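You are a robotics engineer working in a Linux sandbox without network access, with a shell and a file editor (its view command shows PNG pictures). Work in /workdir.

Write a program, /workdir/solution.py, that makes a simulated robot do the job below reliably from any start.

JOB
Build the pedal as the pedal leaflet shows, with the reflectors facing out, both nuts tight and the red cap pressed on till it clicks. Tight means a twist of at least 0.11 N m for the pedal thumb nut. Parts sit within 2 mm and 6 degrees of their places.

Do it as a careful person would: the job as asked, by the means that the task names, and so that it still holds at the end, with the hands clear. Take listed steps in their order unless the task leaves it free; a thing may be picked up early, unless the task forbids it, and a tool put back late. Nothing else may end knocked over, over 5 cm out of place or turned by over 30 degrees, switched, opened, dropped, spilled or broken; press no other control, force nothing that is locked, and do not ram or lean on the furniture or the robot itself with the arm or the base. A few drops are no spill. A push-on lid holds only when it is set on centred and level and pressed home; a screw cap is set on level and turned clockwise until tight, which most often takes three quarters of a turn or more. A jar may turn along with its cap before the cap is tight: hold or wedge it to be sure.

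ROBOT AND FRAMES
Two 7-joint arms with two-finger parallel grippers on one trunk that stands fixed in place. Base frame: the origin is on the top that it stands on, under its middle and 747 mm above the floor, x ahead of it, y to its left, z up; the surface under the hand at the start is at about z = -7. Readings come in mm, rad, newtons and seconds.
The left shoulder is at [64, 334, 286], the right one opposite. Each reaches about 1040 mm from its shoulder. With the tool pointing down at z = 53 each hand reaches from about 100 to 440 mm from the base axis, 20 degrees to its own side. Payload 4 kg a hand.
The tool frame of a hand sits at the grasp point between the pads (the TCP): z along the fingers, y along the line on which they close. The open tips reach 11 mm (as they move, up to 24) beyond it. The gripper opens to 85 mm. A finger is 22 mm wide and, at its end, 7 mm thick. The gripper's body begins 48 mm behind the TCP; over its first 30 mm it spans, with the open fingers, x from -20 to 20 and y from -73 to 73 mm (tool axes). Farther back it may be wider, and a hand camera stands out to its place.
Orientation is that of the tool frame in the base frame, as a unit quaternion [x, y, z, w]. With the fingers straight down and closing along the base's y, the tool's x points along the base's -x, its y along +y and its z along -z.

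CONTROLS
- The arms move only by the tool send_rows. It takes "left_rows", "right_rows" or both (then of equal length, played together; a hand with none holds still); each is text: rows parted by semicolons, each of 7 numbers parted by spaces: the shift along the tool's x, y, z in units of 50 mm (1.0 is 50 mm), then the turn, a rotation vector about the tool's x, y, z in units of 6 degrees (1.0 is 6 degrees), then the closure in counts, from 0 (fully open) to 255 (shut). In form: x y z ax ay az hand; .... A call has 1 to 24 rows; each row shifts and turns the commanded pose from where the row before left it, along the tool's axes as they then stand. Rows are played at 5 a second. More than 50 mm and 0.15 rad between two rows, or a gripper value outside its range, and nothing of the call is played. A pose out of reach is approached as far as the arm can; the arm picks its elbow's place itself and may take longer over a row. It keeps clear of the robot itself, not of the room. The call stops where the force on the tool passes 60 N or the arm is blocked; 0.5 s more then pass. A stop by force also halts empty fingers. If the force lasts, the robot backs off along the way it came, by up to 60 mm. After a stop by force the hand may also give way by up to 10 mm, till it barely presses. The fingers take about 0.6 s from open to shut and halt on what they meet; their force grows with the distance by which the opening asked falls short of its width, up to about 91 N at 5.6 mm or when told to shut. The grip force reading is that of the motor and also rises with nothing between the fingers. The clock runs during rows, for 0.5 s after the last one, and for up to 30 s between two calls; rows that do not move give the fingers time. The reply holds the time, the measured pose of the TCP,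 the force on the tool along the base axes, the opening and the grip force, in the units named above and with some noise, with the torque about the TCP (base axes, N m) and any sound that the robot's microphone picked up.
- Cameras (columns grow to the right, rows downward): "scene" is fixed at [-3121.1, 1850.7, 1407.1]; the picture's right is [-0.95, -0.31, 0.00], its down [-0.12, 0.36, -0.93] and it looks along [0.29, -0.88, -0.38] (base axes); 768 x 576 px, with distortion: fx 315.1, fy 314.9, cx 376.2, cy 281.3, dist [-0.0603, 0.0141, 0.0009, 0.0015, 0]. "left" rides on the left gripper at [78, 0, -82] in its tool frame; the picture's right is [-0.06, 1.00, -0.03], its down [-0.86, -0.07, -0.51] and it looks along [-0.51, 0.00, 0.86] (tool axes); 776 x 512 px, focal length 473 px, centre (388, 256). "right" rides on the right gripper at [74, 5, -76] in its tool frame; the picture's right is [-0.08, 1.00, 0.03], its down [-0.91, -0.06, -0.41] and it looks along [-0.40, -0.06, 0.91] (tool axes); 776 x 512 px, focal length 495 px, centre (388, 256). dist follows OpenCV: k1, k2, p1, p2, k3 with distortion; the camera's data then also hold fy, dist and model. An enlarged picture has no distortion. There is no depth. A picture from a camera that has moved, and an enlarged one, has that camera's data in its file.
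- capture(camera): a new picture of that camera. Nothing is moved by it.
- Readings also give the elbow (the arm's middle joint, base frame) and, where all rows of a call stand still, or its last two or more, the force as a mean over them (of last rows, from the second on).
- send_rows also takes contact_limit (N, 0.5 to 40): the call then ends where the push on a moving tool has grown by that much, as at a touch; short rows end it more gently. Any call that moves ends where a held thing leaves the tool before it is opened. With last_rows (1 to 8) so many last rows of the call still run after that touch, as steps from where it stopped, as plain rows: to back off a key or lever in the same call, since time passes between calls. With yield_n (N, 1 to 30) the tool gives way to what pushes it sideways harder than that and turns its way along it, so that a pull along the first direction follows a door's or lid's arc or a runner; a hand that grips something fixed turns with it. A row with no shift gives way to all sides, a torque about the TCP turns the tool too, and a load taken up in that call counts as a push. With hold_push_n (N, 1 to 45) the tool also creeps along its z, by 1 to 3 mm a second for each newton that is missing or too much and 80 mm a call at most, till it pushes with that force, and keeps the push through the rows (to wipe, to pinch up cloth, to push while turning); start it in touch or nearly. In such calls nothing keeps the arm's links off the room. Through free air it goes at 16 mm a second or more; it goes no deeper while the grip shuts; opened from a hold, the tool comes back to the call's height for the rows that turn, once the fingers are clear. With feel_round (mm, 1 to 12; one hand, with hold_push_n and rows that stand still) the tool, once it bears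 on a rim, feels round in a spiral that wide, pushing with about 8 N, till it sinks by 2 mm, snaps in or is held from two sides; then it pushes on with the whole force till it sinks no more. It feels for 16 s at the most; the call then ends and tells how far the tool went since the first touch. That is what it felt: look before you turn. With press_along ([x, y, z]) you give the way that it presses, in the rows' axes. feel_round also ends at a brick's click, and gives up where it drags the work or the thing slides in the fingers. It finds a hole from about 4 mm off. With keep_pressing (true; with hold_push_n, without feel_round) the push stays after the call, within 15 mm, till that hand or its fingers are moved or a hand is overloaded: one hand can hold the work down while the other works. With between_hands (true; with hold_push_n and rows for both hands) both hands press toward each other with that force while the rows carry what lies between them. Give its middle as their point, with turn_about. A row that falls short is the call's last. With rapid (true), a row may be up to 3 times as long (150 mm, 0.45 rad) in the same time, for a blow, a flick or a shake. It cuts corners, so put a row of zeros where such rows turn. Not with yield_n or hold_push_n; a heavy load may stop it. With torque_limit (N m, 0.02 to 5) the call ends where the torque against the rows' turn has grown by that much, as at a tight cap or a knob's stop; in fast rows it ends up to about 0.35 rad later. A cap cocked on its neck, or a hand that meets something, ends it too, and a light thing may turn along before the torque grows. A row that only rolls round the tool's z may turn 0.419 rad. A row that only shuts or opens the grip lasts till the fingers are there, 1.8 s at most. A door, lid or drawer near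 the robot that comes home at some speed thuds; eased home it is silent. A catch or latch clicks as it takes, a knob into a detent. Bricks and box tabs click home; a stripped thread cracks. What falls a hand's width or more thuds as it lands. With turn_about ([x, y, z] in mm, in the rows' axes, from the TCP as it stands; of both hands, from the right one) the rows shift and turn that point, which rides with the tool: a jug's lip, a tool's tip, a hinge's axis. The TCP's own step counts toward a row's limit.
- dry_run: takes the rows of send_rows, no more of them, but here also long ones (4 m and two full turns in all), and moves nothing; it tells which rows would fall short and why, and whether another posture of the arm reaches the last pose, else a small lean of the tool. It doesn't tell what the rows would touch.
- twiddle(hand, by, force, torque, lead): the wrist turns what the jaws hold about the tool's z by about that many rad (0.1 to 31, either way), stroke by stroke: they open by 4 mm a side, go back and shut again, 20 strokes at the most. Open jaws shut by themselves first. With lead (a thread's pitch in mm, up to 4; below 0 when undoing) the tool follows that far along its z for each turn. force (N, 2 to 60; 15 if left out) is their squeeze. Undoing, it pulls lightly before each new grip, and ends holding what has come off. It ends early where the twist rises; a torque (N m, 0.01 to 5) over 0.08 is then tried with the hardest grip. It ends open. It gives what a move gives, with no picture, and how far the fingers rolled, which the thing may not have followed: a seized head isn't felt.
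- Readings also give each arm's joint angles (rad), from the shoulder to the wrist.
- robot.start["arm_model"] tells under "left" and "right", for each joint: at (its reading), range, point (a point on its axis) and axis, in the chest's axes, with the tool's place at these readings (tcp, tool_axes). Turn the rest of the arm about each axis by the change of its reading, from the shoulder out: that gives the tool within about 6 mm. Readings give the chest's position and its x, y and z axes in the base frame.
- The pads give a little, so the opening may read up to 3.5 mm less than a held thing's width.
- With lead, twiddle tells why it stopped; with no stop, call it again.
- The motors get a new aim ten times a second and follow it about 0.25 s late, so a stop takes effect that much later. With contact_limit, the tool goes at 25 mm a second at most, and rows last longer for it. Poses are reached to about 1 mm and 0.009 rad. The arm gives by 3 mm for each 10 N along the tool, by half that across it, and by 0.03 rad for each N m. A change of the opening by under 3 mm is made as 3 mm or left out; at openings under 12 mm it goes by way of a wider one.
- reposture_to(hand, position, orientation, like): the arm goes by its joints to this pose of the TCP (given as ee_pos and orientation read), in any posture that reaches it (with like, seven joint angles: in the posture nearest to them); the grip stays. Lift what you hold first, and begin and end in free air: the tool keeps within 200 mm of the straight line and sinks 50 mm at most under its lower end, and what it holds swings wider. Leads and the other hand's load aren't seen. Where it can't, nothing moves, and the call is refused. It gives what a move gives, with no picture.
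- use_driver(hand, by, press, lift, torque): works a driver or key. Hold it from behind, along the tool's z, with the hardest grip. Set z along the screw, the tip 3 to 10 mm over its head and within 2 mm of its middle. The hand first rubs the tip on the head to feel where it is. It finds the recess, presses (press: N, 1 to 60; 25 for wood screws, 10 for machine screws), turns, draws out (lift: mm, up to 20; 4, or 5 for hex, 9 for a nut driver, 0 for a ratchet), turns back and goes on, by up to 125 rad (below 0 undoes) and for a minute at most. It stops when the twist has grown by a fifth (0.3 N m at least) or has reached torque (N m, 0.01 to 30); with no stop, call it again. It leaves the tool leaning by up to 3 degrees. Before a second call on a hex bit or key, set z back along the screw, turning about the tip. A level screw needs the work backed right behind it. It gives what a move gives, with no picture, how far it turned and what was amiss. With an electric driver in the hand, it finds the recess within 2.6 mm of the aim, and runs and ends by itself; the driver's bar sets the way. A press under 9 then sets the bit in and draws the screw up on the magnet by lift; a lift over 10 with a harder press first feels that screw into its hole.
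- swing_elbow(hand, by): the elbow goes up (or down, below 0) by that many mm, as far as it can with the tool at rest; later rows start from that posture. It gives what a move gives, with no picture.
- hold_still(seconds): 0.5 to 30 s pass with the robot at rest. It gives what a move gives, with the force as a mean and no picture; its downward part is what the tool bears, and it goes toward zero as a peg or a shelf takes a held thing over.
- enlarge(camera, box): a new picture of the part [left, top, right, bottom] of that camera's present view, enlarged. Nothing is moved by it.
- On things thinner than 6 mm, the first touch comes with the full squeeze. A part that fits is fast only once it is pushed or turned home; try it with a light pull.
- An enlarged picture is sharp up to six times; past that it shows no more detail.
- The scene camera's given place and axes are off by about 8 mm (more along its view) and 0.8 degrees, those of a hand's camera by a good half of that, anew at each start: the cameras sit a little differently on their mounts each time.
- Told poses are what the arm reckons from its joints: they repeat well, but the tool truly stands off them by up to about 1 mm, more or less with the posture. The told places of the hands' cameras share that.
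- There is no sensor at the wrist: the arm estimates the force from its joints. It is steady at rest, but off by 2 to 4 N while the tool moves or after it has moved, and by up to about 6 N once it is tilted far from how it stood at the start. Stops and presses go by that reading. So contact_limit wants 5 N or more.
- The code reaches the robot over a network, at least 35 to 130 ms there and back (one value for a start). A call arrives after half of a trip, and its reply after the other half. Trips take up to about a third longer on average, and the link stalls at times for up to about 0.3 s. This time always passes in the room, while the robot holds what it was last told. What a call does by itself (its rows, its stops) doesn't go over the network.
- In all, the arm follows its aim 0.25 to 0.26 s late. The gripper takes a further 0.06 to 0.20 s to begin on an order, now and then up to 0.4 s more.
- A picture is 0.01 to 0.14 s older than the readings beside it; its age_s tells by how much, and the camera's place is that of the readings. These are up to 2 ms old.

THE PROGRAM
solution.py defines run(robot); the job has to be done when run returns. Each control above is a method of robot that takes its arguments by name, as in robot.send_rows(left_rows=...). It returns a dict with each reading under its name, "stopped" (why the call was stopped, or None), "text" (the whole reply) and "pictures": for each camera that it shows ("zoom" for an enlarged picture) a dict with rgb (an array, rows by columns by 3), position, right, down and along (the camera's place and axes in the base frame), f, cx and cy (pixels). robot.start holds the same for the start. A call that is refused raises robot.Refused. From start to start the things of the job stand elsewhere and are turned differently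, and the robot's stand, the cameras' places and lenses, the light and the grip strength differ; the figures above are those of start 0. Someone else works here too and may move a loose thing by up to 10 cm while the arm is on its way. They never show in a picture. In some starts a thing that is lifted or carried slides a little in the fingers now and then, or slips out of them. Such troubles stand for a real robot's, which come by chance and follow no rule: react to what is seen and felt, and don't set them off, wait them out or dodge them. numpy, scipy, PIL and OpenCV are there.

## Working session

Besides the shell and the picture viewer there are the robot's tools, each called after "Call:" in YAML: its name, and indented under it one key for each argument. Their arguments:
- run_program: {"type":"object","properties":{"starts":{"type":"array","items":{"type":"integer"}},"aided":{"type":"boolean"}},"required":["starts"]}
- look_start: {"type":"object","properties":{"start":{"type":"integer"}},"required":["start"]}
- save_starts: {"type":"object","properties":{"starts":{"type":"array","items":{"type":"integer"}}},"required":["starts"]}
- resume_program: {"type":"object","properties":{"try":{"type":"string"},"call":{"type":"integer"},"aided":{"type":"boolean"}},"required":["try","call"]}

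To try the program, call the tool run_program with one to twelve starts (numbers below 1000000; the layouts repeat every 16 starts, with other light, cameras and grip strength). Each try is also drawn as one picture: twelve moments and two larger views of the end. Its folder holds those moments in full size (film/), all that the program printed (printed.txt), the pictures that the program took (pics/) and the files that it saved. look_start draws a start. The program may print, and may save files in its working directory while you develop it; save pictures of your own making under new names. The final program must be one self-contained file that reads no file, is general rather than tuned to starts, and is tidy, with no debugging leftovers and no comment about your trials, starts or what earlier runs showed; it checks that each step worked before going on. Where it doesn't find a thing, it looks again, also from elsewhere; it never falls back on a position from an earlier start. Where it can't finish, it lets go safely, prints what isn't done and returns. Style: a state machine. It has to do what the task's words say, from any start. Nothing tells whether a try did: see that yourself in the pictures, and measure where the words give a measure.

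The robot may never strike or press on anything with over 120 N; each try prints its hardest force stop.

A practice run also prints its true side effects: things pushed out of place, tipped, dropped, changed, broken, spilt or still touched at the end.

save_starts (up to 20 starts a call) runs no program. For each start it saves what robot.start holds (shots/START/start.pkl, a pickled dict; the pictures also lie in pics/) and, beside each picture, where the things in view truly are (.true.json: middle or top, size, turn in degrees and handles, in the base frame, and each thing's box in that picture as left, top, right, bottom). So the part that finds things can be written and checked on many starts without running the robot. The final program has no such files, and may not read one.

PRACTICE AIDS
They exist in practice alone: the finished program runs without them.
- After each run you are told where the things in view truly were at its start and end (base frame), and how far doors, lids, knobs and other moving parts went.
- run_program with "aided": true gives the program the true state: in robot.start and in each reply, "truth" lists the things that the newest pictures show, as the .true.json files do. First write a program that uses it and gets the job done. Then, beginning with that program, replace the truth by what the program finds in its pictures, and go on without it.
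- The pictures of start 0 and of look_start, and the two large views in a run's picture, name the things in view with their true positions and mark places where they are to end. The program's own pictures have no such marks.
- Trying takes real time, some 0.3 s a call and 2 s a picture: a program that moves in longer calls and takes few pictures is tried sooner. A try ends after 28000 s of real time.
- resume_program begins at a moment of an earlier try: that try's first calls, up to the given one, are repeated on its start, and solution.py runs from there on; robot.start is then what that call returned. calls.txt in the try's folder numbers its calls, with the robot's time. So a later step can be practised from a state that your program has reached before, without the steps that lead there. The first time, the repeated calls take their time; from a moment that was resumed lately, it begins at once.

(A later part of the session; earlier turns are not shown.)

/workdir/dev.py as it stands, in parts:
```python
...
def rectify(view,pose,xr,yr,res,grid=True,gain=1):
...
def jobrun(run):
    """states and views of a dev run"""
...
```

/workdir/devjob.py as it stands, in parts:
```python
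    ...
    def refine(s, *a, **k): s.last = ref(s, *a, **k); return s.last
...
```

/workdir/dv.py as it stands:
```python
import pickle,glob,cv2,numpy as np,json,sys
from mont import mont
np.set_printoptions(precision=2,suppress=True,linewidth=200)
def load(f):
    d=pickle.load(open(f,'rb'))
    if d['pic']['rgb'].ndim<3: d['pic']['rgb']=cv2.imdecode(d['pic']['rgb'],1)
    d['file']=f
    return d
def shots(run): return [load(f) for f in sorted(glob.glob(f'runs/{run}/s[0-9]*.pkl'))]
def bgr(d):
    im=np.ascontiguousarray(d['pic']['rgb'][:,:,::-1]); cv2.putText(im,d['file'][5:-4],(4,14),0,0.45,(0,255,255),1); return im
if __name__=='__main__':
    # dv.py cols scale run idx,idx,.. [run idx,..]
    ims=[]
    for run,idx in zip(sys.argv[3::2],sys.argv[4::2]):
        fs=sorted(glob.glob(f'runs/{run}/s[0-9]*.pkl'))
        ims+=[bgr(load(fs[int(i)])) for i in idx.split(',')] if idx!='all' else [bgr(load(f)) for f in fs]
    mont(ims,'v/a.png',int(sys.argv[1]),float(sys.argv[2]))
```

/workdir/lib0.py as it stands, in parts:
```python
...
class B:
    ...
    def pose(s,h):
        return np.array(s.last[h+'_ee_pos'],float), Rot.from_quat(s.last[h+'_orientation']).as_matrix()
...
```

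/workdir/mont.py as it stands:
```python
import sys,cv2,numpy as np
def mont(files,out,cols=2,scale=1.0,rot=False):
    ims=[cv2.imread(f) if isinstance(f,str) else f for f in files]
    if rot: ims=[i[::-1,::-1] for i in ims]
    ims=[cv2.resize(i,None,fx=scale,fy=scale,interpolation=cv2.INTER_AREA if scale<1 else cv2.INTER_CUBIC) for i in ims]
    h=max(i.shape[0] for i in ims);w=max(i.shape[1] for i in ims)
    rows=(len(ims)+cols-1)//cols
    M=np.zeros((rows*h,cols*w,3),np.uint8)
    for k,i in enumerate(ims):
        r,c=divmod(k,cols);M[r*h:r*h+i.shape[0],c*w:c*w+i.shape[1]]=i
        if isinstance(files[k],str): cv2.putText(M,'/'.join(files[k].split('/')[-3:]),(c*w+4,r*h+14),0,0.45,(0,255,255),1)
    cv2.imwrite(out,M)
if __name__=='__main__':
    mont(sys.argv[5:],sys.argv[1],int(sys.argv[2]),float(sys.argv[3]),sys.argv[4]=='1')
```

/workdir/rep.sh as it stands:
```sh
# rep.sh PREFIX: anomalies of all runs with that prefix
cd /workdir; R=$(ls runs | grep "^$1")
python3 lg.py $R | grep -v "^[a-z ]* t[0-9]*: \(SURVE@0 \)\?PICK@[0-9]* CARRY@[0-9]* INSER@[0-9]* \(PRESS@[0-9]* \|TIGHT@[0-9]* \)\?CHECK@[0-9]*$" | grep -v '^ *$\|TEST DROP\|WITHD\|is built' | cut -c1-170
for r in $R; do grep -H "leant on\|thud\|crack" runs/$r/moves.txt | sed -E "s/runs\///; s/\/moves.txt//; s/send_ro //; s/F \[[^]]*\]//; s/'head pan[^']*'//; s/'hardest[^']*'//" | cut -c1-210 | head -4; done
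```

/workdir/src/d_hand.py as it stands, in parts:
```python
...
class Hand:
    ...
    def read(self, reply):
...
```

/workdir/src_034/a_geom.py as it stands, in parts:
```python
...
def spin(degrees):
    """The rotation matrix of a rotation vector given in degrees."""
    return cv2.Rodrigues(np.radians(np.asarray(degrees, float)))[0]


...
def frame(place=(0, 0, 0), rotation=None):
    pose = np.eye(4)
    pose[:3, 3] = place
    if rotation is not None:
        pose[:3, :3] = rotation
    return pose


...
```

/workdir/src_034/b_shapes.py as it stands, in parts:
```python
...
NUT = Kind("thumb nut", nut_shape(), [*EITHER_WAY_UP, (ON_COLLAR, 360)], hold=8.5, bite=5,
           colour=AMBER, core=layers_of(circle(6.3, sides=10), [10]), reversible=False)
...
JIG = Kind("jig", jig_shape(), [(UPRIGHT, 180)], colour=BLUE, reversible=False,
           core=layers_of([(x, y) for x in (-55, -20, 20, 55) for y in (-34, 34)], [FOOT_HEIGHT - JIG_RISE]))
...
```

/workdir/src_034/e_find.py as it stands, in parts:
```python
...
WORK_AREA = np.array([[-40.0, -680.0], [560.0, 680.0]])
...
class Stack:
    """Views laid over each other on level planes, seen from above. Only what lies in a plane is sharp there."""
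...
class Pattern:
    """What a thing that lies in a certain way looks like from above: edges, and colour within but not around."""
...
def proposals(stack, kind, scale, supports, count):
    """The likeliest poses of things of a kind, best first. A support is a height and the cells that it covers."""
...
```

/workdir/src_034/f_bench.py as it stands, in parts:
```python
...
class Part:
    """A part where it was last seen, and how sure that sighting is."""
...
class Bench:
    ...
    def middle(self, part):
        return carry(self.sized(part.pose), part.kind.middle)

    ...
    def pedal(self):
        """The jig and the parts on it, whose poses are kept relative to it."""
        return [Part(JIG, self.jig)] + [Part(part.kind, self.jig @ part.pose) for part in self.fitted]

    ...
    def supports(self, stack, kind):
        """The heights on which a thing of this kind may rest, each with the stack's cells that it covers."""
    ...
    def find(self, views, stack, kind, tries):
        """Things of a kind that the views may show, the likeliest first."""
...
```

Call:
run_program:
  starts: [20,16,52,48,68,49]
  aided: true

```text
start 20: the program ran to its end; ended at 1261 s after 441 calls; force stops 0; side effects: none; picture: runs/036_start20/film.png
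truly, at the start (base frame, mm): pedal barrel middle [349.0, -406.0, 36.0], turned -65.0 degrees; pedal end plate middle [313.0, -293.0, 18.0], turned 87.0 degrees; pedal thumb nut middle [263.0, -237.0, 11.0], turned 95.0 degrees; dust cap middle [319.0, -371.0, 11.0], turned -45.0 degrees; cassette leaflet middle [586.0, 147.0, 123.0], turned -93.0 degrees; pedal leaflet middle [538.0, -325.0, 123.0], turned -88.0 degrees; pedal board middle [263.0, -69.0, 7.0], turned -93.0 degrees; pedal spindle in its jig middle [209.0, -66.0, 63.0], turned -93.0 degrees
truly, at the end (base frame, mm): pedal bearing middle [209.0, -65.0, 48.0], turned -102.0 degrees; pedal bearing middle [209.0, -65.0, 103.0], turned 9.0 degrees; pedal barrel middle [209.0, -65.0, 75.0], turned 36.0 degrees; rubber tread block middle [207.0, -94.0, 75.0], turned -93.0 degrees; pedal reflector middle [212.0, -28.0, 74.0], turned -95.0 degrees; rubber tread block middle [211.0, -37.0, 75.0], turned 84.0 degrees; pedal reflector middle [207.0, -103.0, 74.0], turned 87.0 degrees; pedal end plate middle [209.0, -66.0, 108.0], turned 87.0 degrees; pedal thumb nut middle [210.0, -38.0, 116.0], turned -35.0 degrees; pedal thumb nut middle [207.0, -93.0, 116.0], turned -32.0 degrees; dust cap middle [209.0, -66.0, 117.0], turned 56.0 degrees
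The lower bearing is home.
The barrel is home.
The upper bearing is home.
The first tread block is home.
The second tread block is home.
The first reflector is home.
The second reflector is home.
The end plate is home.
The first thumb nut is home.
pick: the thumb nut is no longer under the fingers
The second thumb nut is home.
The red cap is home.
The pedal is built.

start 16: the program ran to its end; ended at 1712 s after 686 calls; force stops 0; side effects: none; picture: runs/036_start16/film.png
truly, at the start (base frame, mm): rubber tread block middle [228.0, 134.0, 37.0], turned -39.0 degrees; pedal reflector middle [274.0, 165.0, 36.0], turned 103.0 degrees; rubber tread block middle [279.0, -200.0, 37.0], turned 116.0 degrees; pedal reflector middle [266.0, 66.0, 36.0], turned 94.0 degrees; pedal end plate middle [346.0, -324.0, 18.0], turned -96.0 degrees; pedal thumb nut middle [390.0, -350.0, 12.0], turned 82.0 degrees; pedal leaflet middle [570.0, -290.0, 117.0], turned -88.0 degrees; pedal board middle [260.0, -101.0, 7.0], turned -85.0 degrees; pedal spindle in its jig middle [206.0, -106.0, 64.0], turned -85.0 degrees; cassette leaflet middle [552.0, 156.0, 117.0], turned -85.0 degrees
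truly, at the end (base frame, mm): pedal barrel middle [206.0, -106.0, 77.0], turned -28.0 degrees; rubber tread block middle [209.0, -136.0, 77.0], turned -85.0 degrees; pedal reflector middle [203.0, -67.0, 76.0], turned 96.0 degrees; rubber tread block middle [204.0, -76.0, 77.0], turned 96.0 degrees; pedal reflector middle [209.0, -144.0, 76.0], turned 96.0 degrees; pedal end plate middle [206.0, -106.0, 110.0], turned -85.0 degrees; pedal thumb nut middle [209.0, -134.0, 119.0], turned 151.0 degrees; pedal thumb nut middle [204.0, -79.0, 119.0], turned 173.0 degrees; dust cap middle [206.0, -106.0, 120.0], turned 7.0 degrees
The lower bearing is home.
The barrel is home.
The upper bearing is home.
The first tread block is home.
The second tread block is home.
The first reflector is home.
The second reflector is home.
The end plate is home.
The first thumb nut is home.
pick: the fingers closed to 17.6 mm, not on the thumb nut
pick: the left arm can't follow the planned way
pick: the left arm fell short of its aim
check: the second thumb nut is not on the jig
The second thumb nut is home.
The red cap is home.
The pedal is built.

start 52: the program ran to its end; ended at 1629 s after 738 calls; force stops 0; side effects: none; picture: runs/036_start52/film.png
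truly, at the start (base frame, mm): pedal barrel middle [349.0, -406.0, 36.0], turned -65.0 degrees; pedal end plate middle [313.0, -293.0, 18.0], turned 87.0 degrees; pedal thumb nut middle [263.0, -237.0, 11.0], turned 95.0 degrees; dust cap middle [319.0, -371.0, 11.0], turned -45.0 degrees; pedal leaflet middle [538.0, -325.0, 123.0], turned -88.0 degrees; cassette leaflet middle [586.0, 147.0, 123.0], turned -93.0 degrees; pedal board middle [263.0, -69.0, 7.0], turned -93.0 degrees; pedal spindle in its jig middle [209.0, -66.0, 63.0], turned -93.0 degrees
truly, at the end (base frame, mm): pedal bearing middle [209.0, -67.0, 103.0], turned 7.0 degrees; pedal barrel middle [209.0, -67.0, 75.0], turned 37.0 degrees; rubber tread block middle [208.0, -95.0, 75.0], turned -93.0 degrees; pedal reflector middle [207.0, -104.0, 74.0], turned -93.0 degrees; rubber tread block middle [211.0, -37.0, 75.0], turned 90.0 degrees; pedal reflector middle [210.0, -29.0, 74.0], turned -90.0 degrees; pedal end plate middle [210.0, -66.0, 108.0], turned 87.0 degrees; pedal thumb nut middle [211.0, -39.0, 116.0], turned -81.0 degrees; pedal thumb nut middle [208.0, -94.0, 116.0], turned -47.0 degrees; dust cap middle [210.0, -66.0, 117.0], turned 57.0 degrees
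The lower bearing is home.
The barrel is home.
The upper bearing is home.
The first tread block is home.
The second tread block is home.
carry: the right arm was stopped on its way: stopped in row 6 (right hand): the held thing left the tool; the commanded pose is now the measured one
check: the first reflector is not on the jig
search: the jig is not to be seen
The first reflector is home.
check: the second reflector is not on the jig
The second reflector is home.
The end plate is home.
pick: the thumb nut is no longer under the fingers
The first thumb nut is home.
The second thumb nut is home.
The red cap is home.
The pedal is built.

start 48: the program ran to its end; ended at 1140 s after 431 calls; force stops 0; side effects: none; picture: runs/036_start48/film.png
truly, at the start (base frame, mm): rubber tread block middle [228.0, 134.0, 37.0], turned -39.0 degrees; pedal end plate middle [346.0, -324.0, 18.0], turned -96.0 degrees; pedal thumb nut middle [390.0, -350.0, 12.0], turned 82.0 degrees; pedal leaflet middle [570.0, -290.0, 117.0], turned -88.0 degrees; cassette leaflet middle [552.0, 156.0, 117.0], turned -85.0 degrees; bicycle bell middle [805.0, -67.0, 43.0], turned 53.0 degrees; bicycle bell lever middle [824.0, -41.0, 44.0], turned to -0.0 degrees (shut 0.0, open 35.0); pedal board middle [260.0, -101.0, 7.0], turned -85.0 degrees; bicycle bell middle [890.0, -66.0, 43.0], turned 16.0 degrees; bicycle bell middle [866.0, 72.0, 43.0], turned 0.0 degrees
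truly, at the end (base frame, mm): pedal bearing middle [206.0, -106.0, 49.0], turned -96.0 degrees; pedal barrel middle [206.0, -106.0, 77.0], turned -29.0 degrees; rubber tread block middle [204.0, -77.0, 77.0], turned 96.0 degrees; pedal reflector middle [210.0, -145.0, 76.0], turned 96.0 degrees; rubber tread block middle [209.0, -135.0, 77.0], turned -84.0 degrees; pedal reflector middle [203.0, -68.0, 76.0], turned 96.0 degrees; pedal end plate middle [207.0, -106.0, 110.0], turned -85.0 degrees; pedal thumb nut middle [209.0, -134.0, 119.0], turned 141.0 degrees; pedal thumb nut middle [204.0, -78.0, 119.0], turned 135.0 degrees; dust cap middle [206.0, -106.0, 120.0], turned 7.0 degrees
truly, parts that move: bicycle bell lever turns from 0 (shut) to 35 (open) degrees: -0 at the start, -0 to -0 on the way, -0 at the end
The lower bearing is home.
The barrel is home.
The upper bearing is home.
The first tread block is home.
The second tread block is home.
The first reflector is home.
The second reflector is home.
The end plate is home.
The first thumb nut is home.
The second thumb nut is home.
The red cap is home.
The pedal is built.

start 68: the program ran to its end; ended at 1193 s after 405 calls; force stops 0; side effects: none; picture: runs/036_start68/film.png
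truly, at the start (base frame, mm): pedal barrel middle [349.0, -406.0, 36.0], turned -65.0 degrees; pedal reflector middle [306.0, 216.0, 35.0], turned -97.0 degrees; rubber tread block middle [185.0, 114.0, 36.0], turned -176.0 degrees; pedal reflector middle [303.0, 101.0, 35.0], turned 85.0 degrees; pedal end plate middle [313.0, -293.0, 18.0], turned 87.0 degrees; pedal thumb nut middle [263.0, -237.0, 11.0], turned 95.0 degrees; dust cap middle [319.0, -371.0, 11.0], turned -45.0 degrees; pedal leaflet middle [538.0, -325.0, 123.0], turned -88.0 degrees; pedal board middle [263.0, -69.0, 7.0], turned -93.0 degrees; pedal spindle in its jig middle [209.0, -66.0, 63.0], turned -93.0 degrees; cassette leaflet middle [586.0, 147.0, 123.0], turned -93.0 degrees
truly, at the end (base frame, mm): pedal bearing middle [209.0, -66.0, 48.0], turned -117.0 degrees; pedal bearing middle [209.0, -66.0, 103.0], turned 7.0 degrees; pedal barrel middle [209.0, -66.0, 75.0], turned 37.0 degrees; rubber tread block middle [208.0, -95.0, 75.0], turned -92.0 degrees; pedal reflector middle [207.0, -104.0, 74.0], turned -91.0 degrees; rubber tread block middle [212.0, -36.0, 75.0], turned 88.0 degrees; pedal reflector middle [212.0, -28.0, 74.0], turned 88.0 degrees; pedal end plate middle [210.0, -66.0, 108.0], turned 87.0 degrees; pedal thumb nut middle [211.0, -39.0, 116.0], turned -104.0 degrees; pedal thumb nut middle [208.0, -93.0, 116.0], turned -38.0 degrees; dust cap middle [210.0, -66.0, 117.0], turned 57.0 degrees
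The lower bearing is home.
The barrel is home.
The upper bearing is home.
The first tread block is home.
The second tread block is home.
The first reflector is home.
The second reflector is home.
The end plate is home.
The first thumb nut is home.
The second thumb nut is home.
check: the red cap stands 1.6 mm high
The red cap is home.
The pedal is built.

start 49: the program ran to its end; ended at 1195 s after 378 calls; force stops 0; side effects: none; picture: runs/036_start49/film.png
truly, at the start (base frame, mm): pedal end plate middle [341.0, -272.0, 21.0], turned 99.0 degrees; pedal thumb nut middle [418.0, -186.0, 4.0], turned 86.0 degrees; pedal leaflet middle [559.0, -255.0, 124.0], turned -87.0 degrees; cassette leaflet middle [569.0, 182.0, 124.0], turned -87.0 degrees; pedal board middle [268.0, -63.0, 10.0], turned -87.0 degrees; bicycle bell middle [759.0, -33.0, 46.0], turned -18.0 degrees
truly, at the end (base frame, mm): pedal bearing middle [218.0, -66.0, 50.0], turned -117.0 degrees; pedal bearing middle [218.0, -66.0, 103.0], turned -97.0 degrees; pedal barrel middle [218.0, -66.0, 76.0], turned -82.0 degrees; rubber tread block middle [222.0, -93.0, 76.0], turned -82.0 degrees; pedal reflector middle [224.0, -101.0, 76.0], turned 98.0 degrees; rubber tread block middle [214.0, -38.0, 76.0], turned 96.0 degrees; pedal reflector middle [213.0, -29.0, 76.0], turned 95.0 degrees; pedal end plate middle [218.0, -66.0, 108.0], turned 98.0 degrees; pedal thumb nut middle [222.0, -92.0, 116.0], turned -177.0 degrees; pedal thumb nut middle [214.0, -40.0, 116.0], turned -79.0 degrees; dust cap middle [218.0, -66.0, 116.0], turned 77.0 degrees
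The lower bearing is home.
The barrel is home.
The upper bearing is home.
The first tread block is home.
The second tread block is home.
The first reflector is home.
The second reflector is home.
The end plate is home.
The first thumb nut is home.
The second thumb nut is home.
The red cap is home.
The pedal is built.
```

```bash
cd /workdir && sh rep.sh 036_start16 | tail -n +2 | cut -c1-165; sh rep.sh 036_start20 | cut -c1-165
```

```text
second thumb nut t637: PICK@282
       plan left [ 153.68 -289.92 20.85] head15 pitch-20 w18.2 open30 cost8 seat pur8.4
       confirm #56 0.1s thumb nut m0.33 [ 150.13 -290.68 -6.82] yaw0.0 tilt[0. 0.] | err[-0.9 0.3 -1.9] yaw92 tilt90 moved[-0.9 -0. 0. ]
   INSPE@290
       study #58 1.7s thumb nut m0.45 [ 150.15 -291.1 -7.47] yaw-0.0 tilt[ 0. -0.] | err[-0.9 -0.1 -2.5] yaw92 tilt90
   PICK@298
       confirm #59 0.1s thumb nut m0.30 [ 148.58 -290.46 6.4 ] yaw-0.0 tilt[-0. 0.] | err[-2.4 0.5 -2.5] yaw92 tilt90 moved[-1.6 0.6 13.9]
   PICK@302
       plan left [ 154.45 -288.89 18.38] head15 pitch-30 w18.2 open30 cost11 STAGE-SLIDE pur6.8
       confirm #60 0.1s thumb nut m0.24 [ 145.31 -291.96 6.56] yaw-0.0 tilt[-0. 0.] | err[-5.7 -1. -2.4] yaw92 tilt90 moved[-3.3 -1.5 0.2]
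   INSPE@306
       study #62 1.8s thumb nut m0.46 [ 150.41 -291.08 -7.25] yaw-0.0 tilt[ 0. -0.] | err[-0.6 -0.1 -2.3] yaw92 tilt90
   PICK@314
       plan right [ 159.63 -288.61 19.07] head15 pitch-30 w18.2 open30 cost22 seat pur7.2
       confirm #63 0.1s thumb nut m0.27 [ 145.43 -291.69 6.81] yaw0.0 tilt[-0. 0.] | err[-5.6 -0.7 -2.1] yaw92 tilt90 moved[-5. -0.6 14.1]
   INSPE@323
       study #65 1.7s thumb nut m0.46 [ 150.29 -291.13 -7.46] yaw-0.0 tilt[ 0. -0.] | err[-0.7 -0.1 -2.5] yaw92 tilt90
   PICK@334
       confirm #66 0.1s thumb nut m0.29 [ 148.45 -290.5 6.42] yaw0.0 tilt[-0. 0.] | err[-2.6 0.5 -2.5] yaw92 tilt90 moved[-1.8 0.6 13.9]
   INSPE@338
       study #68 1.7s thumb nut m0.48 [ 150.29 -290.92 -7.47] yaw-0.0 tilt[ 0. -0.] | err[-0.7 0.1 -2.5] yaw92 tilt90
   PICK@346
       confirm #69 0.1s thumb nut m0.29 [ 148.45 -290.47 6.41] yaw-0.0 tilt[-0. 0.] | err[-2.6 0.5 -2.5] yaw92 tilt90 moved[-1.8 0.5 13.9]
   INSPE@350
       study #71 1.7s thumb nut m0.47 [ 150.28 -290.95 -7.22] yaw-0.0 tilt[ 0. -0.] | err[-0.7 0. -2.3] yaw92 tilt90
   PICK@358
       plan right [ 159.5 -288.48 19.07] head15 pitch-30 w18.2 open30 cost22 seat pur7.3
       confirm #72 0.1s thumb nut m0.29 [ 145.66 -291.33 6.81] yaw-0.0 tilt[-0. 0.] | err[-5.3 -0.3 -2.1] yaw92 tilt90 moved[-4.6 -0.4 14. ]
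   INSPE@367
       study #74 1.7s thumb nut m0.47 [ 150.39 -291.1 -7.41] yaw-0.0 tilt[ 0. -0.] | err[-0.6 -0.1 -2.5] yaw92 tilt90
   PICK@377
       plan right [ 159.61 -288.63 19.07] head15 pitch-30 w18.2 open30 cost22 seat pur7.1
       confirm #75 0.1s thumb nut m0.28 [ 145.04 -291.83 6.66] yaw-0.0 tilt[-0. 0.] | err[-6. -0.8 -2.3] yaw92 tilt90 moved[-5.4 -0.7 14.1]
   INSPE@386
       study #77 1.6s thumb nut m0.46 [ 150.69 -299.2 1.49] yaw-178.1 tilt[-1.9 57.3] | err[-0.5 -1.3 -0.5] yaw92 tilt90
   PICK@396
       plan right [ 162.26 -291.89 17.55] head2 pitch-38 w13.9 open26 cost38 STAGE-SLIDE pur9.7
       confirm #78 0.1s thumb nut m0.30 [ 149.39 -299.5 1.53] yaw-176.5 tilt[-3.5 57.2] | err[-2. -1.6 -0.5] yaw92 tilt90 moved[-1.3 -0.3 0. ]
   INSPE@405
       study #80 1.7s thumb nut m0.47 [ 150.34 -299.02 1.6 ] yaw179.7 tilt[ 0.3 57.3] | err[-0.6 -1.1 -0.4] yaw92 tilt90
   PICK@416
       plan left [ 163.94 -292.17 19.09] head180 pitch45 w13.9 open26 cost53 STAGE-SLIDE pur7.8
       confirm #81 0.0s thumb nut m0.34 [ 149.29 -300.28 1.61] yaw-179.1 tilt[-0.9 57.3] | err[-1.8 -2.3 -0.4] yaw92 tilt90 moved[-1. -1.3 0. ]
       >> pick: the fingers closed to 17.6 mm, not on the thumb nut
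   RECOV@424 INSPE@426
       study #84 1.7s thumb nut m0.46 [ 150.72 -301.07 1.67] yaw179.3 tilt[ 0.7 57.3] | err[-1.2 -1.1 -0.3] yaw92 tilt90
   PICK@435
       plan right [ 162.61 -294.29 17.55] head-1 pitch-38 w13.9 open26 cost75 STAGE-SLIDE pur9.8
       confirm #85 0.0s thumb nut m0.32 [ 148.13 -284.67 1.74] yaw-171.5 tilt[ 8.4 -56.7] | err[-2.8 1.5 -0.3] yaw92 tilt90 moved[-2.6 16.4 0.1]
   PICK@444
       plan right [ 160.83 -289.79 17.55] head8 pitch-38 w13.9 open26 cost72 STAGE-SLIDE pur9.9
       confirm #86 0.0s thumb nut m0.37 [ 149.2 -284.08 1.72] yaw-174.9 tilt[ 5.1 -57.1] | err[-2.2 2. -0.3] yaw92 tilt90 moved[ 1.1 0.6 -0. ]
   INSPE@448
       study #88 1.8s thumb nut m0.46 [ 150.68 -293.36 -7.49] yaw-0.0 tilt[ 0. -0.] | err[-1.3 -0.4 -2.6] yaw92 tilt90
   PICK@458
       >> pick: the left arm can't follow the planned way
   RECOV@463 INSPE@464
       study #90 1.7s thumb nut m0.48 [ 150.79 -293.29 -7.24] yaw-0.0 tilt[ 0. -0.] | err[-1.2 -0.3 -2.3] yaw92 tilt90
   PICK@472
       plan right [ 156.05 -290.25 20.94] head30 pitch-30 w18.2 open30 cost39 seat pur7.4
       confirm #91 0.1s thumb nut m0.26 [ 146.97 -294.62 6.82] yaw-0.0 tilt[-0. 0.] | err[-5. -1.6 -2.1] yaw92 tilt90 moved[-3.8 -1.3 14.1]
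   INSPE@480
       study #93 1.7s thumb nut m0.49 [ 150.73 -293.55 -7.22] yaw-0.0 tilt[ 0. -0.] | err[-1.3 -0.5 -2.3] yaw92 tilt90
   PICK@490
       >> pick: the left arm fell short of its aim
   RECOV@495 INSPE@496
       study #95 1.6s thumb nut m0.47 [ 150.79 -293.48 -7.28] yaw-0.0 tilt[ 0. -0.] | err[-1.2 -0.5 -2.4] yaw92 tilt90
   PICK@504
       plan right [ 155.09 -289.18 26.17] head45 pitch-30 w18.2 open24 cost67 seat pur2.8
       confirm #96 0.1s thumb nut m0.32 [ 150.35 -292.88 -7.35] yaw-0.0 tilt[ 0. -0.] | err[-1.7 0.1 -2.4] yaw92 tilt90 moved[-0.4 0.6 -0.1]
   CARRY@519
       find_in_hand #98 0.0s thumb nut m0.40 d[ 0.07 -0.36 0.1 ] r[ 0.01 -0.69 -0. ] | err[-2. -1.7 -2.1] yaw142 tilt90 sz0.009
   INSER@522 CHECK@530
       find_on_jig #99 0.2s second thumb nut m0.06 [-0.11 0.07 0.33] yaw-0.0 tilt[-0.3 -0. ] | err[-10.6 8.6 -1.7] yaw139 tilt90
       find_on_jig #100 0.2s second thumb nut m0.26 [-0.31 0.09 12.74] yaw0.0 tilt[-0.2 0.1] | err[-10.6 8.6 10.7] yaw139 tilt90
       >> check: the second thumb nut is not on the jig
   SEARC@536 INSPE@563
       study #114 0.9s thumb nut m0.84 [218.64 -81.31 120.5 ] yaw-41.8 tilt[-38.2 -42.7] | err[ 0. 0.5 -0.5] yaw139 tilt90
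   PICK@569
       plan right [211.54 -84.25 143.75] head138 pitch-10 w13.9 open26 cost23 STAGE pur5.3
   SET_D@582 INSPE@590
       study #119 0.5s thumb nut m0.79 [301.16 -4.9 13.19] yaw179.9 tilt[ 0.1 57.3] | err[-0.8 0. -0.8] yaw0 tilt90
   PICK@597
       plan right [301.21 15.27 29.35] head90 pitch-38 w18.2 open30 cost10 STAGE pur6.5
   SET_D@606 INSPE@615
       study #124 0.5s thumb nut m0.81 [300.1 3.23 4.98] yaw0.0 tilt[-0. 0.] | err[ 0.1 0.2 -0.1] yaw-128 tilt0
   PICK@622 CARRY@632 INSER@635 TIGHT@639 CHECK@652
== 036_start20
second thumb nut t815: INSPE@283
       study #57 0.7s thumb nut m0.76 [ 146.77 -172. 2.43] yaw-126.3 tilt[-46.2 33.9] | err[0.3 0. 1.4] yaw-126 tilt90
   PICK@290
       plan left [ 140.67 -166.83 21.88] head180 pitch10 w19.3 open31 cost61 STAGE-SLIDE pur8.6
   SLIDE@298 INSPE@303
       study #61 0.6s thumb nut m0.76 [ 121.66 -157.43 1.73] yaw-126.6 tilt[-46. 34.1] | err[ 0.2 -0.4 0.7] yaw-127 tilt90
   PICK@310
       plan left [ 115.04 -152.52 20.83] head-37 pitch0 w17.8 open30 cost1 STAGE pur5.0
       >> pick: the thumb nut is no longer under the fingers
   RECOV@315 INSPE@317
       study #65 0.6s thumb nut m0.69 [ 102.01 -100.37 6.28] yaw-0.0 tilt[ 0. -0.] | err[ 0. -0.4 -0.5] yaw169 tilt180
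   PICK@324
       plan right [105.05 -89.01 17.62] head75 pitch-38 w17.8 open30 cost19 STAGE pur4.5
   SET_D@339 INSPE@348
       study #70 0.5s thumb nut m0.80 [313.72 32.26 13.79] yaw31.2 tilt[ 29.7 -49. ] | err[ 0.2 -0.5 0.8] yaw31 tilt90
   PICK@355
       plan right [324.08 15.15 29.21] head-59 pitch-38 w17.8 open30 cost11 STAGE pur7.1
   SET_D@365 INSPE@373
       study #75 0.5s thumb nut m0.82 [314.64 25.49 4.85] yaw0.0 tilt[-0. -0.] | err[ 0.6 -0.5 0.6] yaw37 tilt0
   PICK@380 CARRY@388 INSER@391 TIGHT@396 CHECK@410
```

```bash
cd /workdir && sh rep.sh 036_start52 | cut -c1-165
```

```text
== 036_start52
first reflector t339: PICK@187 CARRY@195
       >> carry: the right arm was stopped on its way: stopped in row 6 (right hand): the held thing left the tool; the commanded pose is now the measured one
   RECOV@197 CHECK@198
       find_on_jig #42 0.4s first reflector m0.00 [ 0.11 -0.09 0.26] yaw-0.9 tilt[-0.4 0.3] | err[-35.4 -98. 49.2] yaw172 tilt90
       find_on_jig #43 0.4s first reflector m0.10 [-0.11 -0.48 32.25] yaw0.2 tilt[0.4 1.7] | err[-34.9 -98.5 81.1] yaw172 tilt90
       >> check: the first reflector is not on the jig
   SEARC@205
       >> search: the jig is not to be seen
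   RECOV@234 PICK@234 CARRY@246 INSER@249 CHECK@254
second reflector t445: SEARC@257 INSPE@284
       study #73 0.9s reflector m0.89 [260.42 17.31 26.99] yaw101.9 tilt[-33.1 -46.8] | err[ 0.1 -0.2 1. ] yaw172 tilt90
   PICK@290
       plan right [256.05 11.14 43.19] head55 pitch0 w11.5 open24 cost1 STAGE-SLIDE pur9.7
   SLIDE@301 INSPE@306
       study #77 0.7s reflector m0.85 [283.84 13.47 7. ] yaw-18.3 tilt[ -9.4 -56.5] | err[-0.1 -1.2 1. ] yaw178 tilt90
   PICK@313
       plan right [282.59 6.01 29.38] head81 pitch0 w11.5 open24 cost6 STAGE-SLIDE pur3.5
   SLIDE@320 INSPE@325
       study #81 0.8s reflector m0.88 [303.59 13.04 7.32] yaw-15.8 tilt[ -9.9 -56.4] | err[ 0.4 -0.5 1.3] yaw178 tilt90
   PICK@332
       plan left [292.6 -49.77 28.65] head80 pitch45 w11.5 open24 cost36 STAGE pur3.6
   SET_D@345 PICK@353 CARRY@364
       find_in_hand #87 0.0s reflector m0.67 d[-0.12 -0.88 0.95] r[-0.01 -0.04 0.11] | err[ 0.4 -1.8 -1.6] yaw89 tilt1 sz-0.005
   INSER@367 CHECK@375
       find_on_jig #88 0.4s second reflector m0.00 [ 0.03 -0.07 0.11] yaw-0.0 tilt[-0.1 0.2] | err[ 4.4 74.9 1. ] yaw-93 tilt0
       find_on_jig #89 0.4s second reflector m0.00 [0. 0.11 0.29] yaw-0.6 tilt[-0.2 -0.4] | err[ 4.5 75. 1.2] yaw-93 tilt0
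       >> check: the second reflector is not on the jig
   SEARC@381 INSPE@409
       study #103 0.8s reflector m0.89 [257.05 30.05 6.61] yaw1.5 tilt[-50.8 -26.5] | err[0.4 0.2 0.6] yaw3 tilt90
   PICK@415
       plan left [260.51 31.85 28.65] head-152 pitch45 w11.5 open24 cost30 STAGE pur3.1
   SET_D@424 PICK@433
       confirm #107 0.0s reflector m0.00 [315.16 22.32 64.95] yaw59.3 tilt[-0. -0.] | err[-17.8 -27.7 28.9] yaw178 tilt90 moved[-0.5 -1.3 0. ]
   INSPE@439
       study #109 0.8s reflector m0.82 [348.71 74.97 7.23] yaw-46.4 tilt[-29.2 -49.3] | err[ 0.4 -0.9 1.2] yaw178 tilt90
   PICK@446
       plan left [348.98 75.44 30.39] head-121 pitch30 w11.5 open24 cost23 STAGE pur3.5
   SET_D@459 PICK@468
       confirm #113 0.0s reflector m0.00 [315.04 22.23 64.95] yaw59.3 tilt[-0. -0.] | err[-18. -27.8 28.9] yaw-2 tilt90 moved[-0.6 -1.4 0. ]
   INSPE@473
       study #115 0.8s reflector m0.87 [348.12 75.42 6.89] yaw19.8 tilt[-28.7 -49.6] | err[ 0.1 -0.6 0.9] yaw-2 tilt90
   PICK@480
       plan left [348.4 75.89 30.39] head-120 pitch30 w11.5 open24 cost24 STAGE pur3.2
   SET_D@493 PICK@502
       confirm #119 0.0s reflector m0.81 [316.8 20.66 68.1 ] yaw59.2 tilt[-0. -0.] | err[0.8 0.7 3.1] yaw-121 tilt0 moved[ 1.1 -3. -0.1]
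   INSPE@508
       study #121 0.8s reflector m0.87 [315.85 19.52 4.72] yaw57.6 tilt[0. 0.] | err[-0.2 -0.5 -0.3] yaw-121 tilt0
   PICK@515 CARRY@527 INSER@530 CHECK@535
first thumb nut t984: PICK@557
       >> pick: the thumb nut is no longer under the fingers
   RECOV@562 INSPE@564
       study #133 0.5s thumb nut m0.81 [ 234.01 -299.97 5.92] yaw-0.0 tilt[-0. 0.] | err[1. 0. 1.7] yaw94 tilt0
   PICK@571
       confirm #134 0.1s thumb nut m0.71 [ 233.56 -300.34 5.93] yaw-0.0 tilt[-0. 0.] | err[ 0.6 -0.3 1.7] yaw94 tilt0 moved[-0.4 -0.4 0. ]
   CARRY@579 INSER@582 TIGHT@586 CHECK@597
second thumb nut t1220: INSPE@600
       study #139 0.7s thumb nut m0.76 [ 148.42 -172.18 2.8 ] yaw-121.7 tilt[-48.8 30.1] | err[ 0.7 -0.6 1.8] yaw-122 tilt90
   PICK@607
       plan left [ 138.65 -167.61 21.85] head180 pitch-0 w19.6 open32 cost57 STAGE-SLIDE pur8.9
       confirm #140 0.1s thumb nut m0.63 [ 148.27 -172.05 2.84] yaw-121.8 tilt[-48.7 30.2] | err[ 0.5 -0.5 1.8] yaw-122 tilt90 moved[-0.2 0.1 0. ]
   SLIDE@615 INSPE@620
       study #143 0.5s thumb nut m0.77 [ 119.31 -164.58 2.51] yaw-122.0 tilt[-48.6 30.4] | err[ 0.6 -1. 1.5] yaw-122 tilt90
   PICK@628
       plan left [ 112.33 -160.22 21.61] head-32 pitch0 w17.8 open30 cost1 STAGE pur5.0
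   SET_D@636 INSPE@644
       study #148 0.5s thumb nut m0.77 [316.68 16.45 13.82] yaw180.0 tilt[ 0. 57.3] | err[ 0.7 -0.8 0.8] yaw180 tilt90
   PICK@651
       plan right [316.69 36.44 29.4 ] head90 pitch-38 w17.8 open30 cost10 STAGE pur7.0
   SET_D@664 PICK@673
       confirm #152 0.1s thumb nut m0.60 [316.36 24.82 7.48] yaw30.1 tilt[-0. -0.] | err[ 0.4 -0.2 3.3] yaw8 tilt0 moved[ 0.7 1.2 -0. ]
   CARRY@681
       find_in_hand #154 0.0s thumb nut m0.75 d[0.21 0.05 0.32] r[-0.07 -0.15 -0. ] | err[0.5 0.7 1.8] yaw35 tilt0 sz-0.014
   INSER@684 TIGHT@693 CHECK@706
036_start52:197 t353 r 8 232  [239.5, -37.2, 207.0]  g 7.0 0.1 q [ 1.04  0.2   0.03  1.99 -0.01  0.95  0.48] ['heard: thud', 'stopped in row 6 (right hand): the held
```

```bash
cd /workdir && python3 dv.py 3 0.6 036_start16 56,57,58,76,77,78
```

```text
(no output)
```

View /workdir/v/a.png

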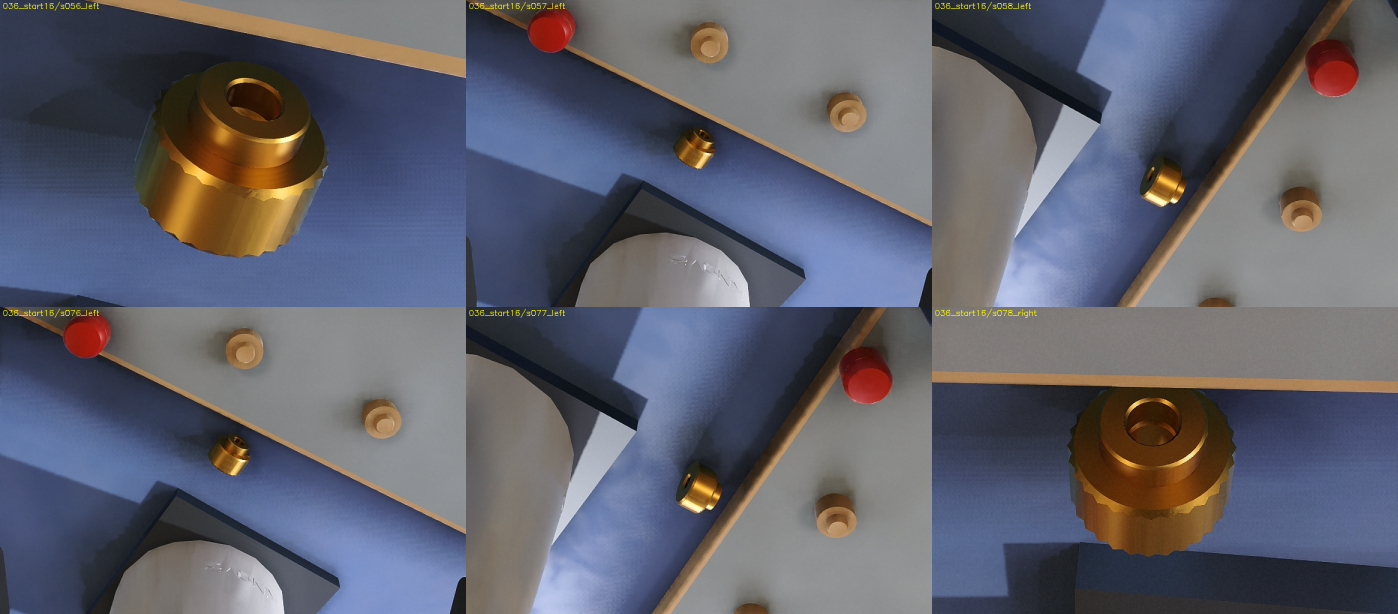

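```bash
cd /workdir && cat > t14.py <<'E'
exec(open('dev.py').read())
S,at,view=jobrun('036_start16'); j=at(57); b=j.bench; V=[view(i,j) for i in (57,58)]
p=j.part; m=b.middle(p); print(m,b.table_z,b.columns)
for way,period in NUT.ways:
    pat=Pattern(NUT,way,period,b.scale)
    print([round(b.refine(V,Part(NUT,frame([m[0],m[1],b.table_z],spin(y*Z))@pat.pose),2,.7,0,3,b.pedal()).merit,2) for y in range(0,period or 1,30)])
ims=[]
for i in (57,58):
    ims.append(rectify(view(i,j),frame([0,0,0]),(-20,180),(-430,-230),2.5,grid=True))
for i in (3,5,13):
    c={3:-330,5:0,13:0}[i]
    ims.append(rectify(view(i,j),frame([0,0,0]),(-20,180),(c-100,c+100),2.5,grid=True))
mont(ims,'v/a.png',3,1)
E
python3 t14.py
```

```text
[ 151.   -290.63    0.06] -6.9392762211847 [array([0., 0.]), array([  60.1, -329.9]), array([ 60.1, 330.1])]
[np.float64(0.45)]
[np.float64(0.42)]
[np.float64(0.39), np.float64(0.33), np.float64(0.41), np.float64(0.47), np.float64(0.37), np.float64(0.42), np.float64(0.48), np.float64(0.44), np.float64(0.79), np.float64(0.78), np.float64(0.38), np.float64(0.37)]
[np.float64(0.47), np.float64(0.47), np.float64(0.42), np.float64(0.39), np.float64(0.42), np.float64(0.43), np.float64(0.44), np.float64(0.41), np.float64(0.37), np.float64(0.34), np.float64(0.33), np.float64(0.34)]
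```

View /workdir/v/a.png

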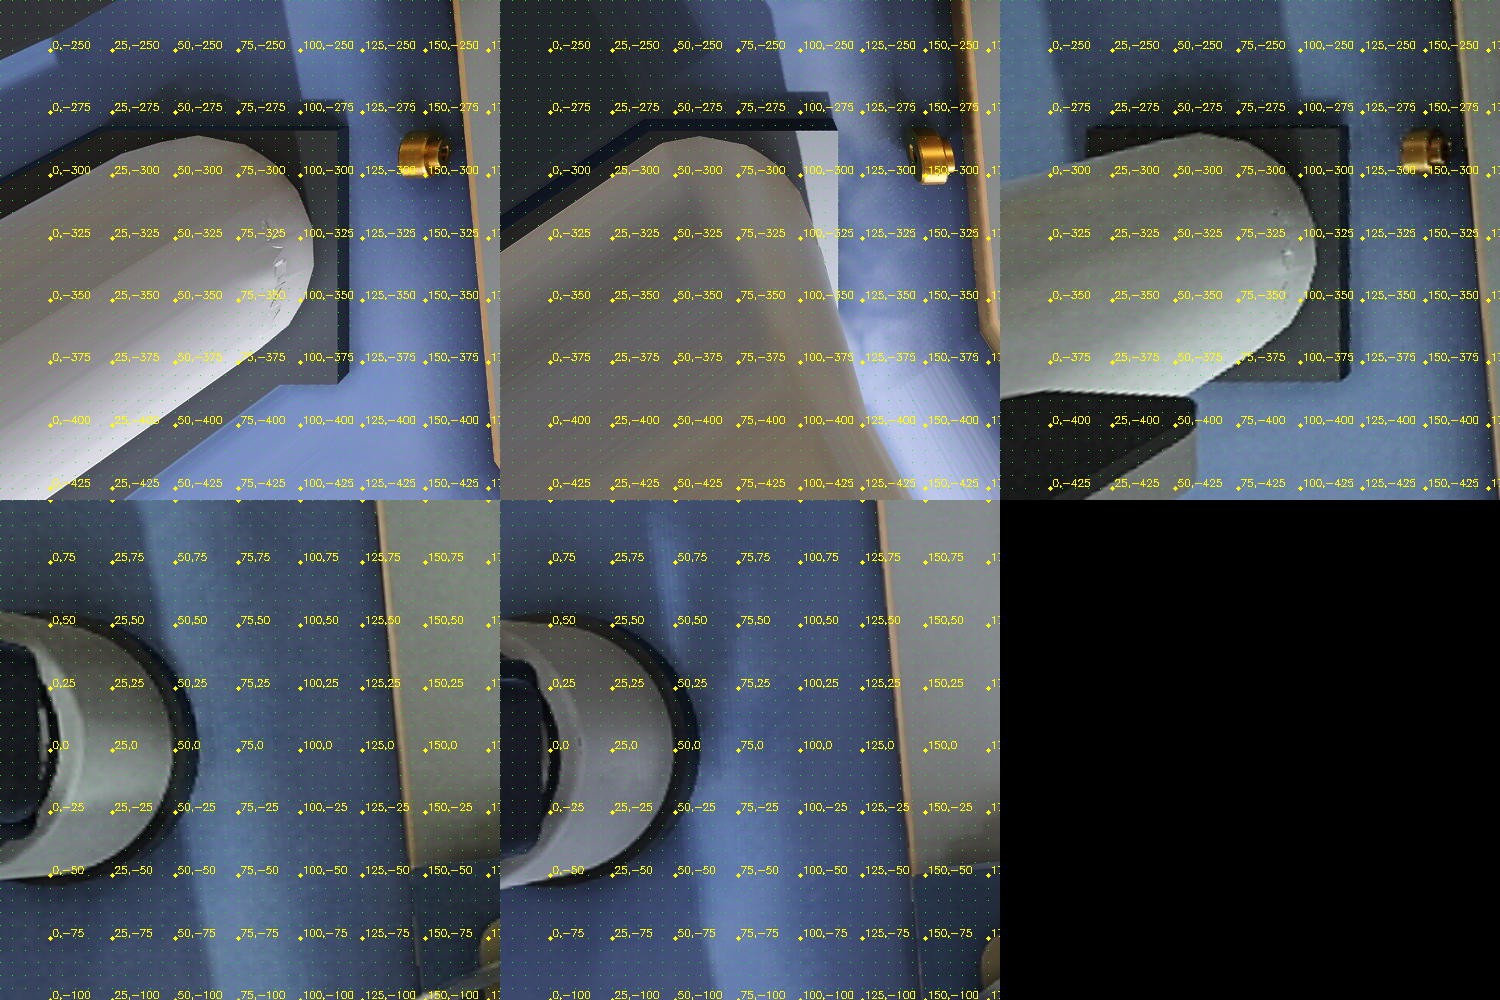

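```bash
cd /workdir && cat > t15.py <<'E'
exec(open('dev.py').read())
import re
for run in sorted(glob.glob('runs/03[1-9]*')):
    run=run[5:]
    try: S,at,view=jobrun(run)
    except Exception as e: continue
    for st in [s for s in S if s[2]=='search'][:2]:
        try: j=at(st[1]); b=j.bench; V=[view(i,j) for i in range(st[1],st[1]+12)]
        except Exception: continue
        if any(v.d['box'] for v in V): continue
        stack=Stack(V,WORK_AREA,3.0,b.table_z); T=[t for v in V for t in v.d['truth'] or [] if 'spindle' in t['name']]
        c=np.array(T[-1]['centre']) if T else b.jig[:3,3]
        P=proposals(stack,JIG,b.scale,b.supports(stack,JIG),4); F=b.find(V,stack,JIG,4)
        print(run,len(b.fitted),[('%.2f'%s,int(np.linalg.norm((p[:3,3]-c)[:2]))) for s,p in P],[('%.2f'%p.merit,int(np.linalg.norm((p.pose[:3,3]-c)[:2]))) for p in F],flush=True)
E
python3 t15.py
```

```text
032_start37 1 [('0.71', 3), ('0.53', 21), ('0.51', 118), ('0.51', 87)] [('0.48', 0), ('0.15', 22), ('0.06', 93), ('0.04', 114)]
032_start38 0 [('0.74', 1), ('0.53', 242), ('0.51', 227), ('0.51', 201)] [('0.55', 0), ('0.07', 245), ('0.05', 231), ('0.03', 200)]
032_start40 1 [('0.78', 0), ('0.54', 21), ('0.51', 198), ('0.51', 124)] [('0.55', 0), ('0.13', 23), ('0.06', 207), ('0.03', 123)]
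032_start40 6 [('0.58', 0), ('0.53', 24), ('0.50', 112), ('0.49', 209)] [('0.32', 0), ('0.11', 21), ('0.06', 214), ('0.03', 115)]
034_start16 9 [('0.57', 1), ('0.51', 164), ('0.51', 136), ('0.51', 132)] [('0.33', 0), ('0.10', 171), ('0.09', 142), ('0.04', 133)]
034_start20 9 [('0.61', 2), ('0.56', 24), ('0.51', 141), ('0.51', 196)] [('0.34', 0), ('0.11', 24), ('0.06', 201), ('0.06', 148)]
034_start20 9 [('0.57', 1), ('0.55', 24), ('0.52', 208), ('0.52', 120)] [('0.34', 0), ('0.13', 23), ('0.08', 209), ('0.07', 121)]
036_start16 9 [('0.57', 1), ('0.52', 122), ('0.52', 175), ('0.52', 163)] [('0.34', 0), ('0.10', 168), ('0.09', 180), ('0.09', 129)]
036_start52 5 [('0.56', 21), ('0.52', 200), ('0.52', 3), ('0.51', 110)] [('0.34', 1), ('0.12', 22), ('0.06', 203), ('0.02', 109)]
036_start52 6 [('0.56', 21), ('0.52', 3), ('0.51', 120), ('0.51', 204)] [('0.34', 0), ('0.13', 22), ('0.07', 207), ('0.07', 117)]
```

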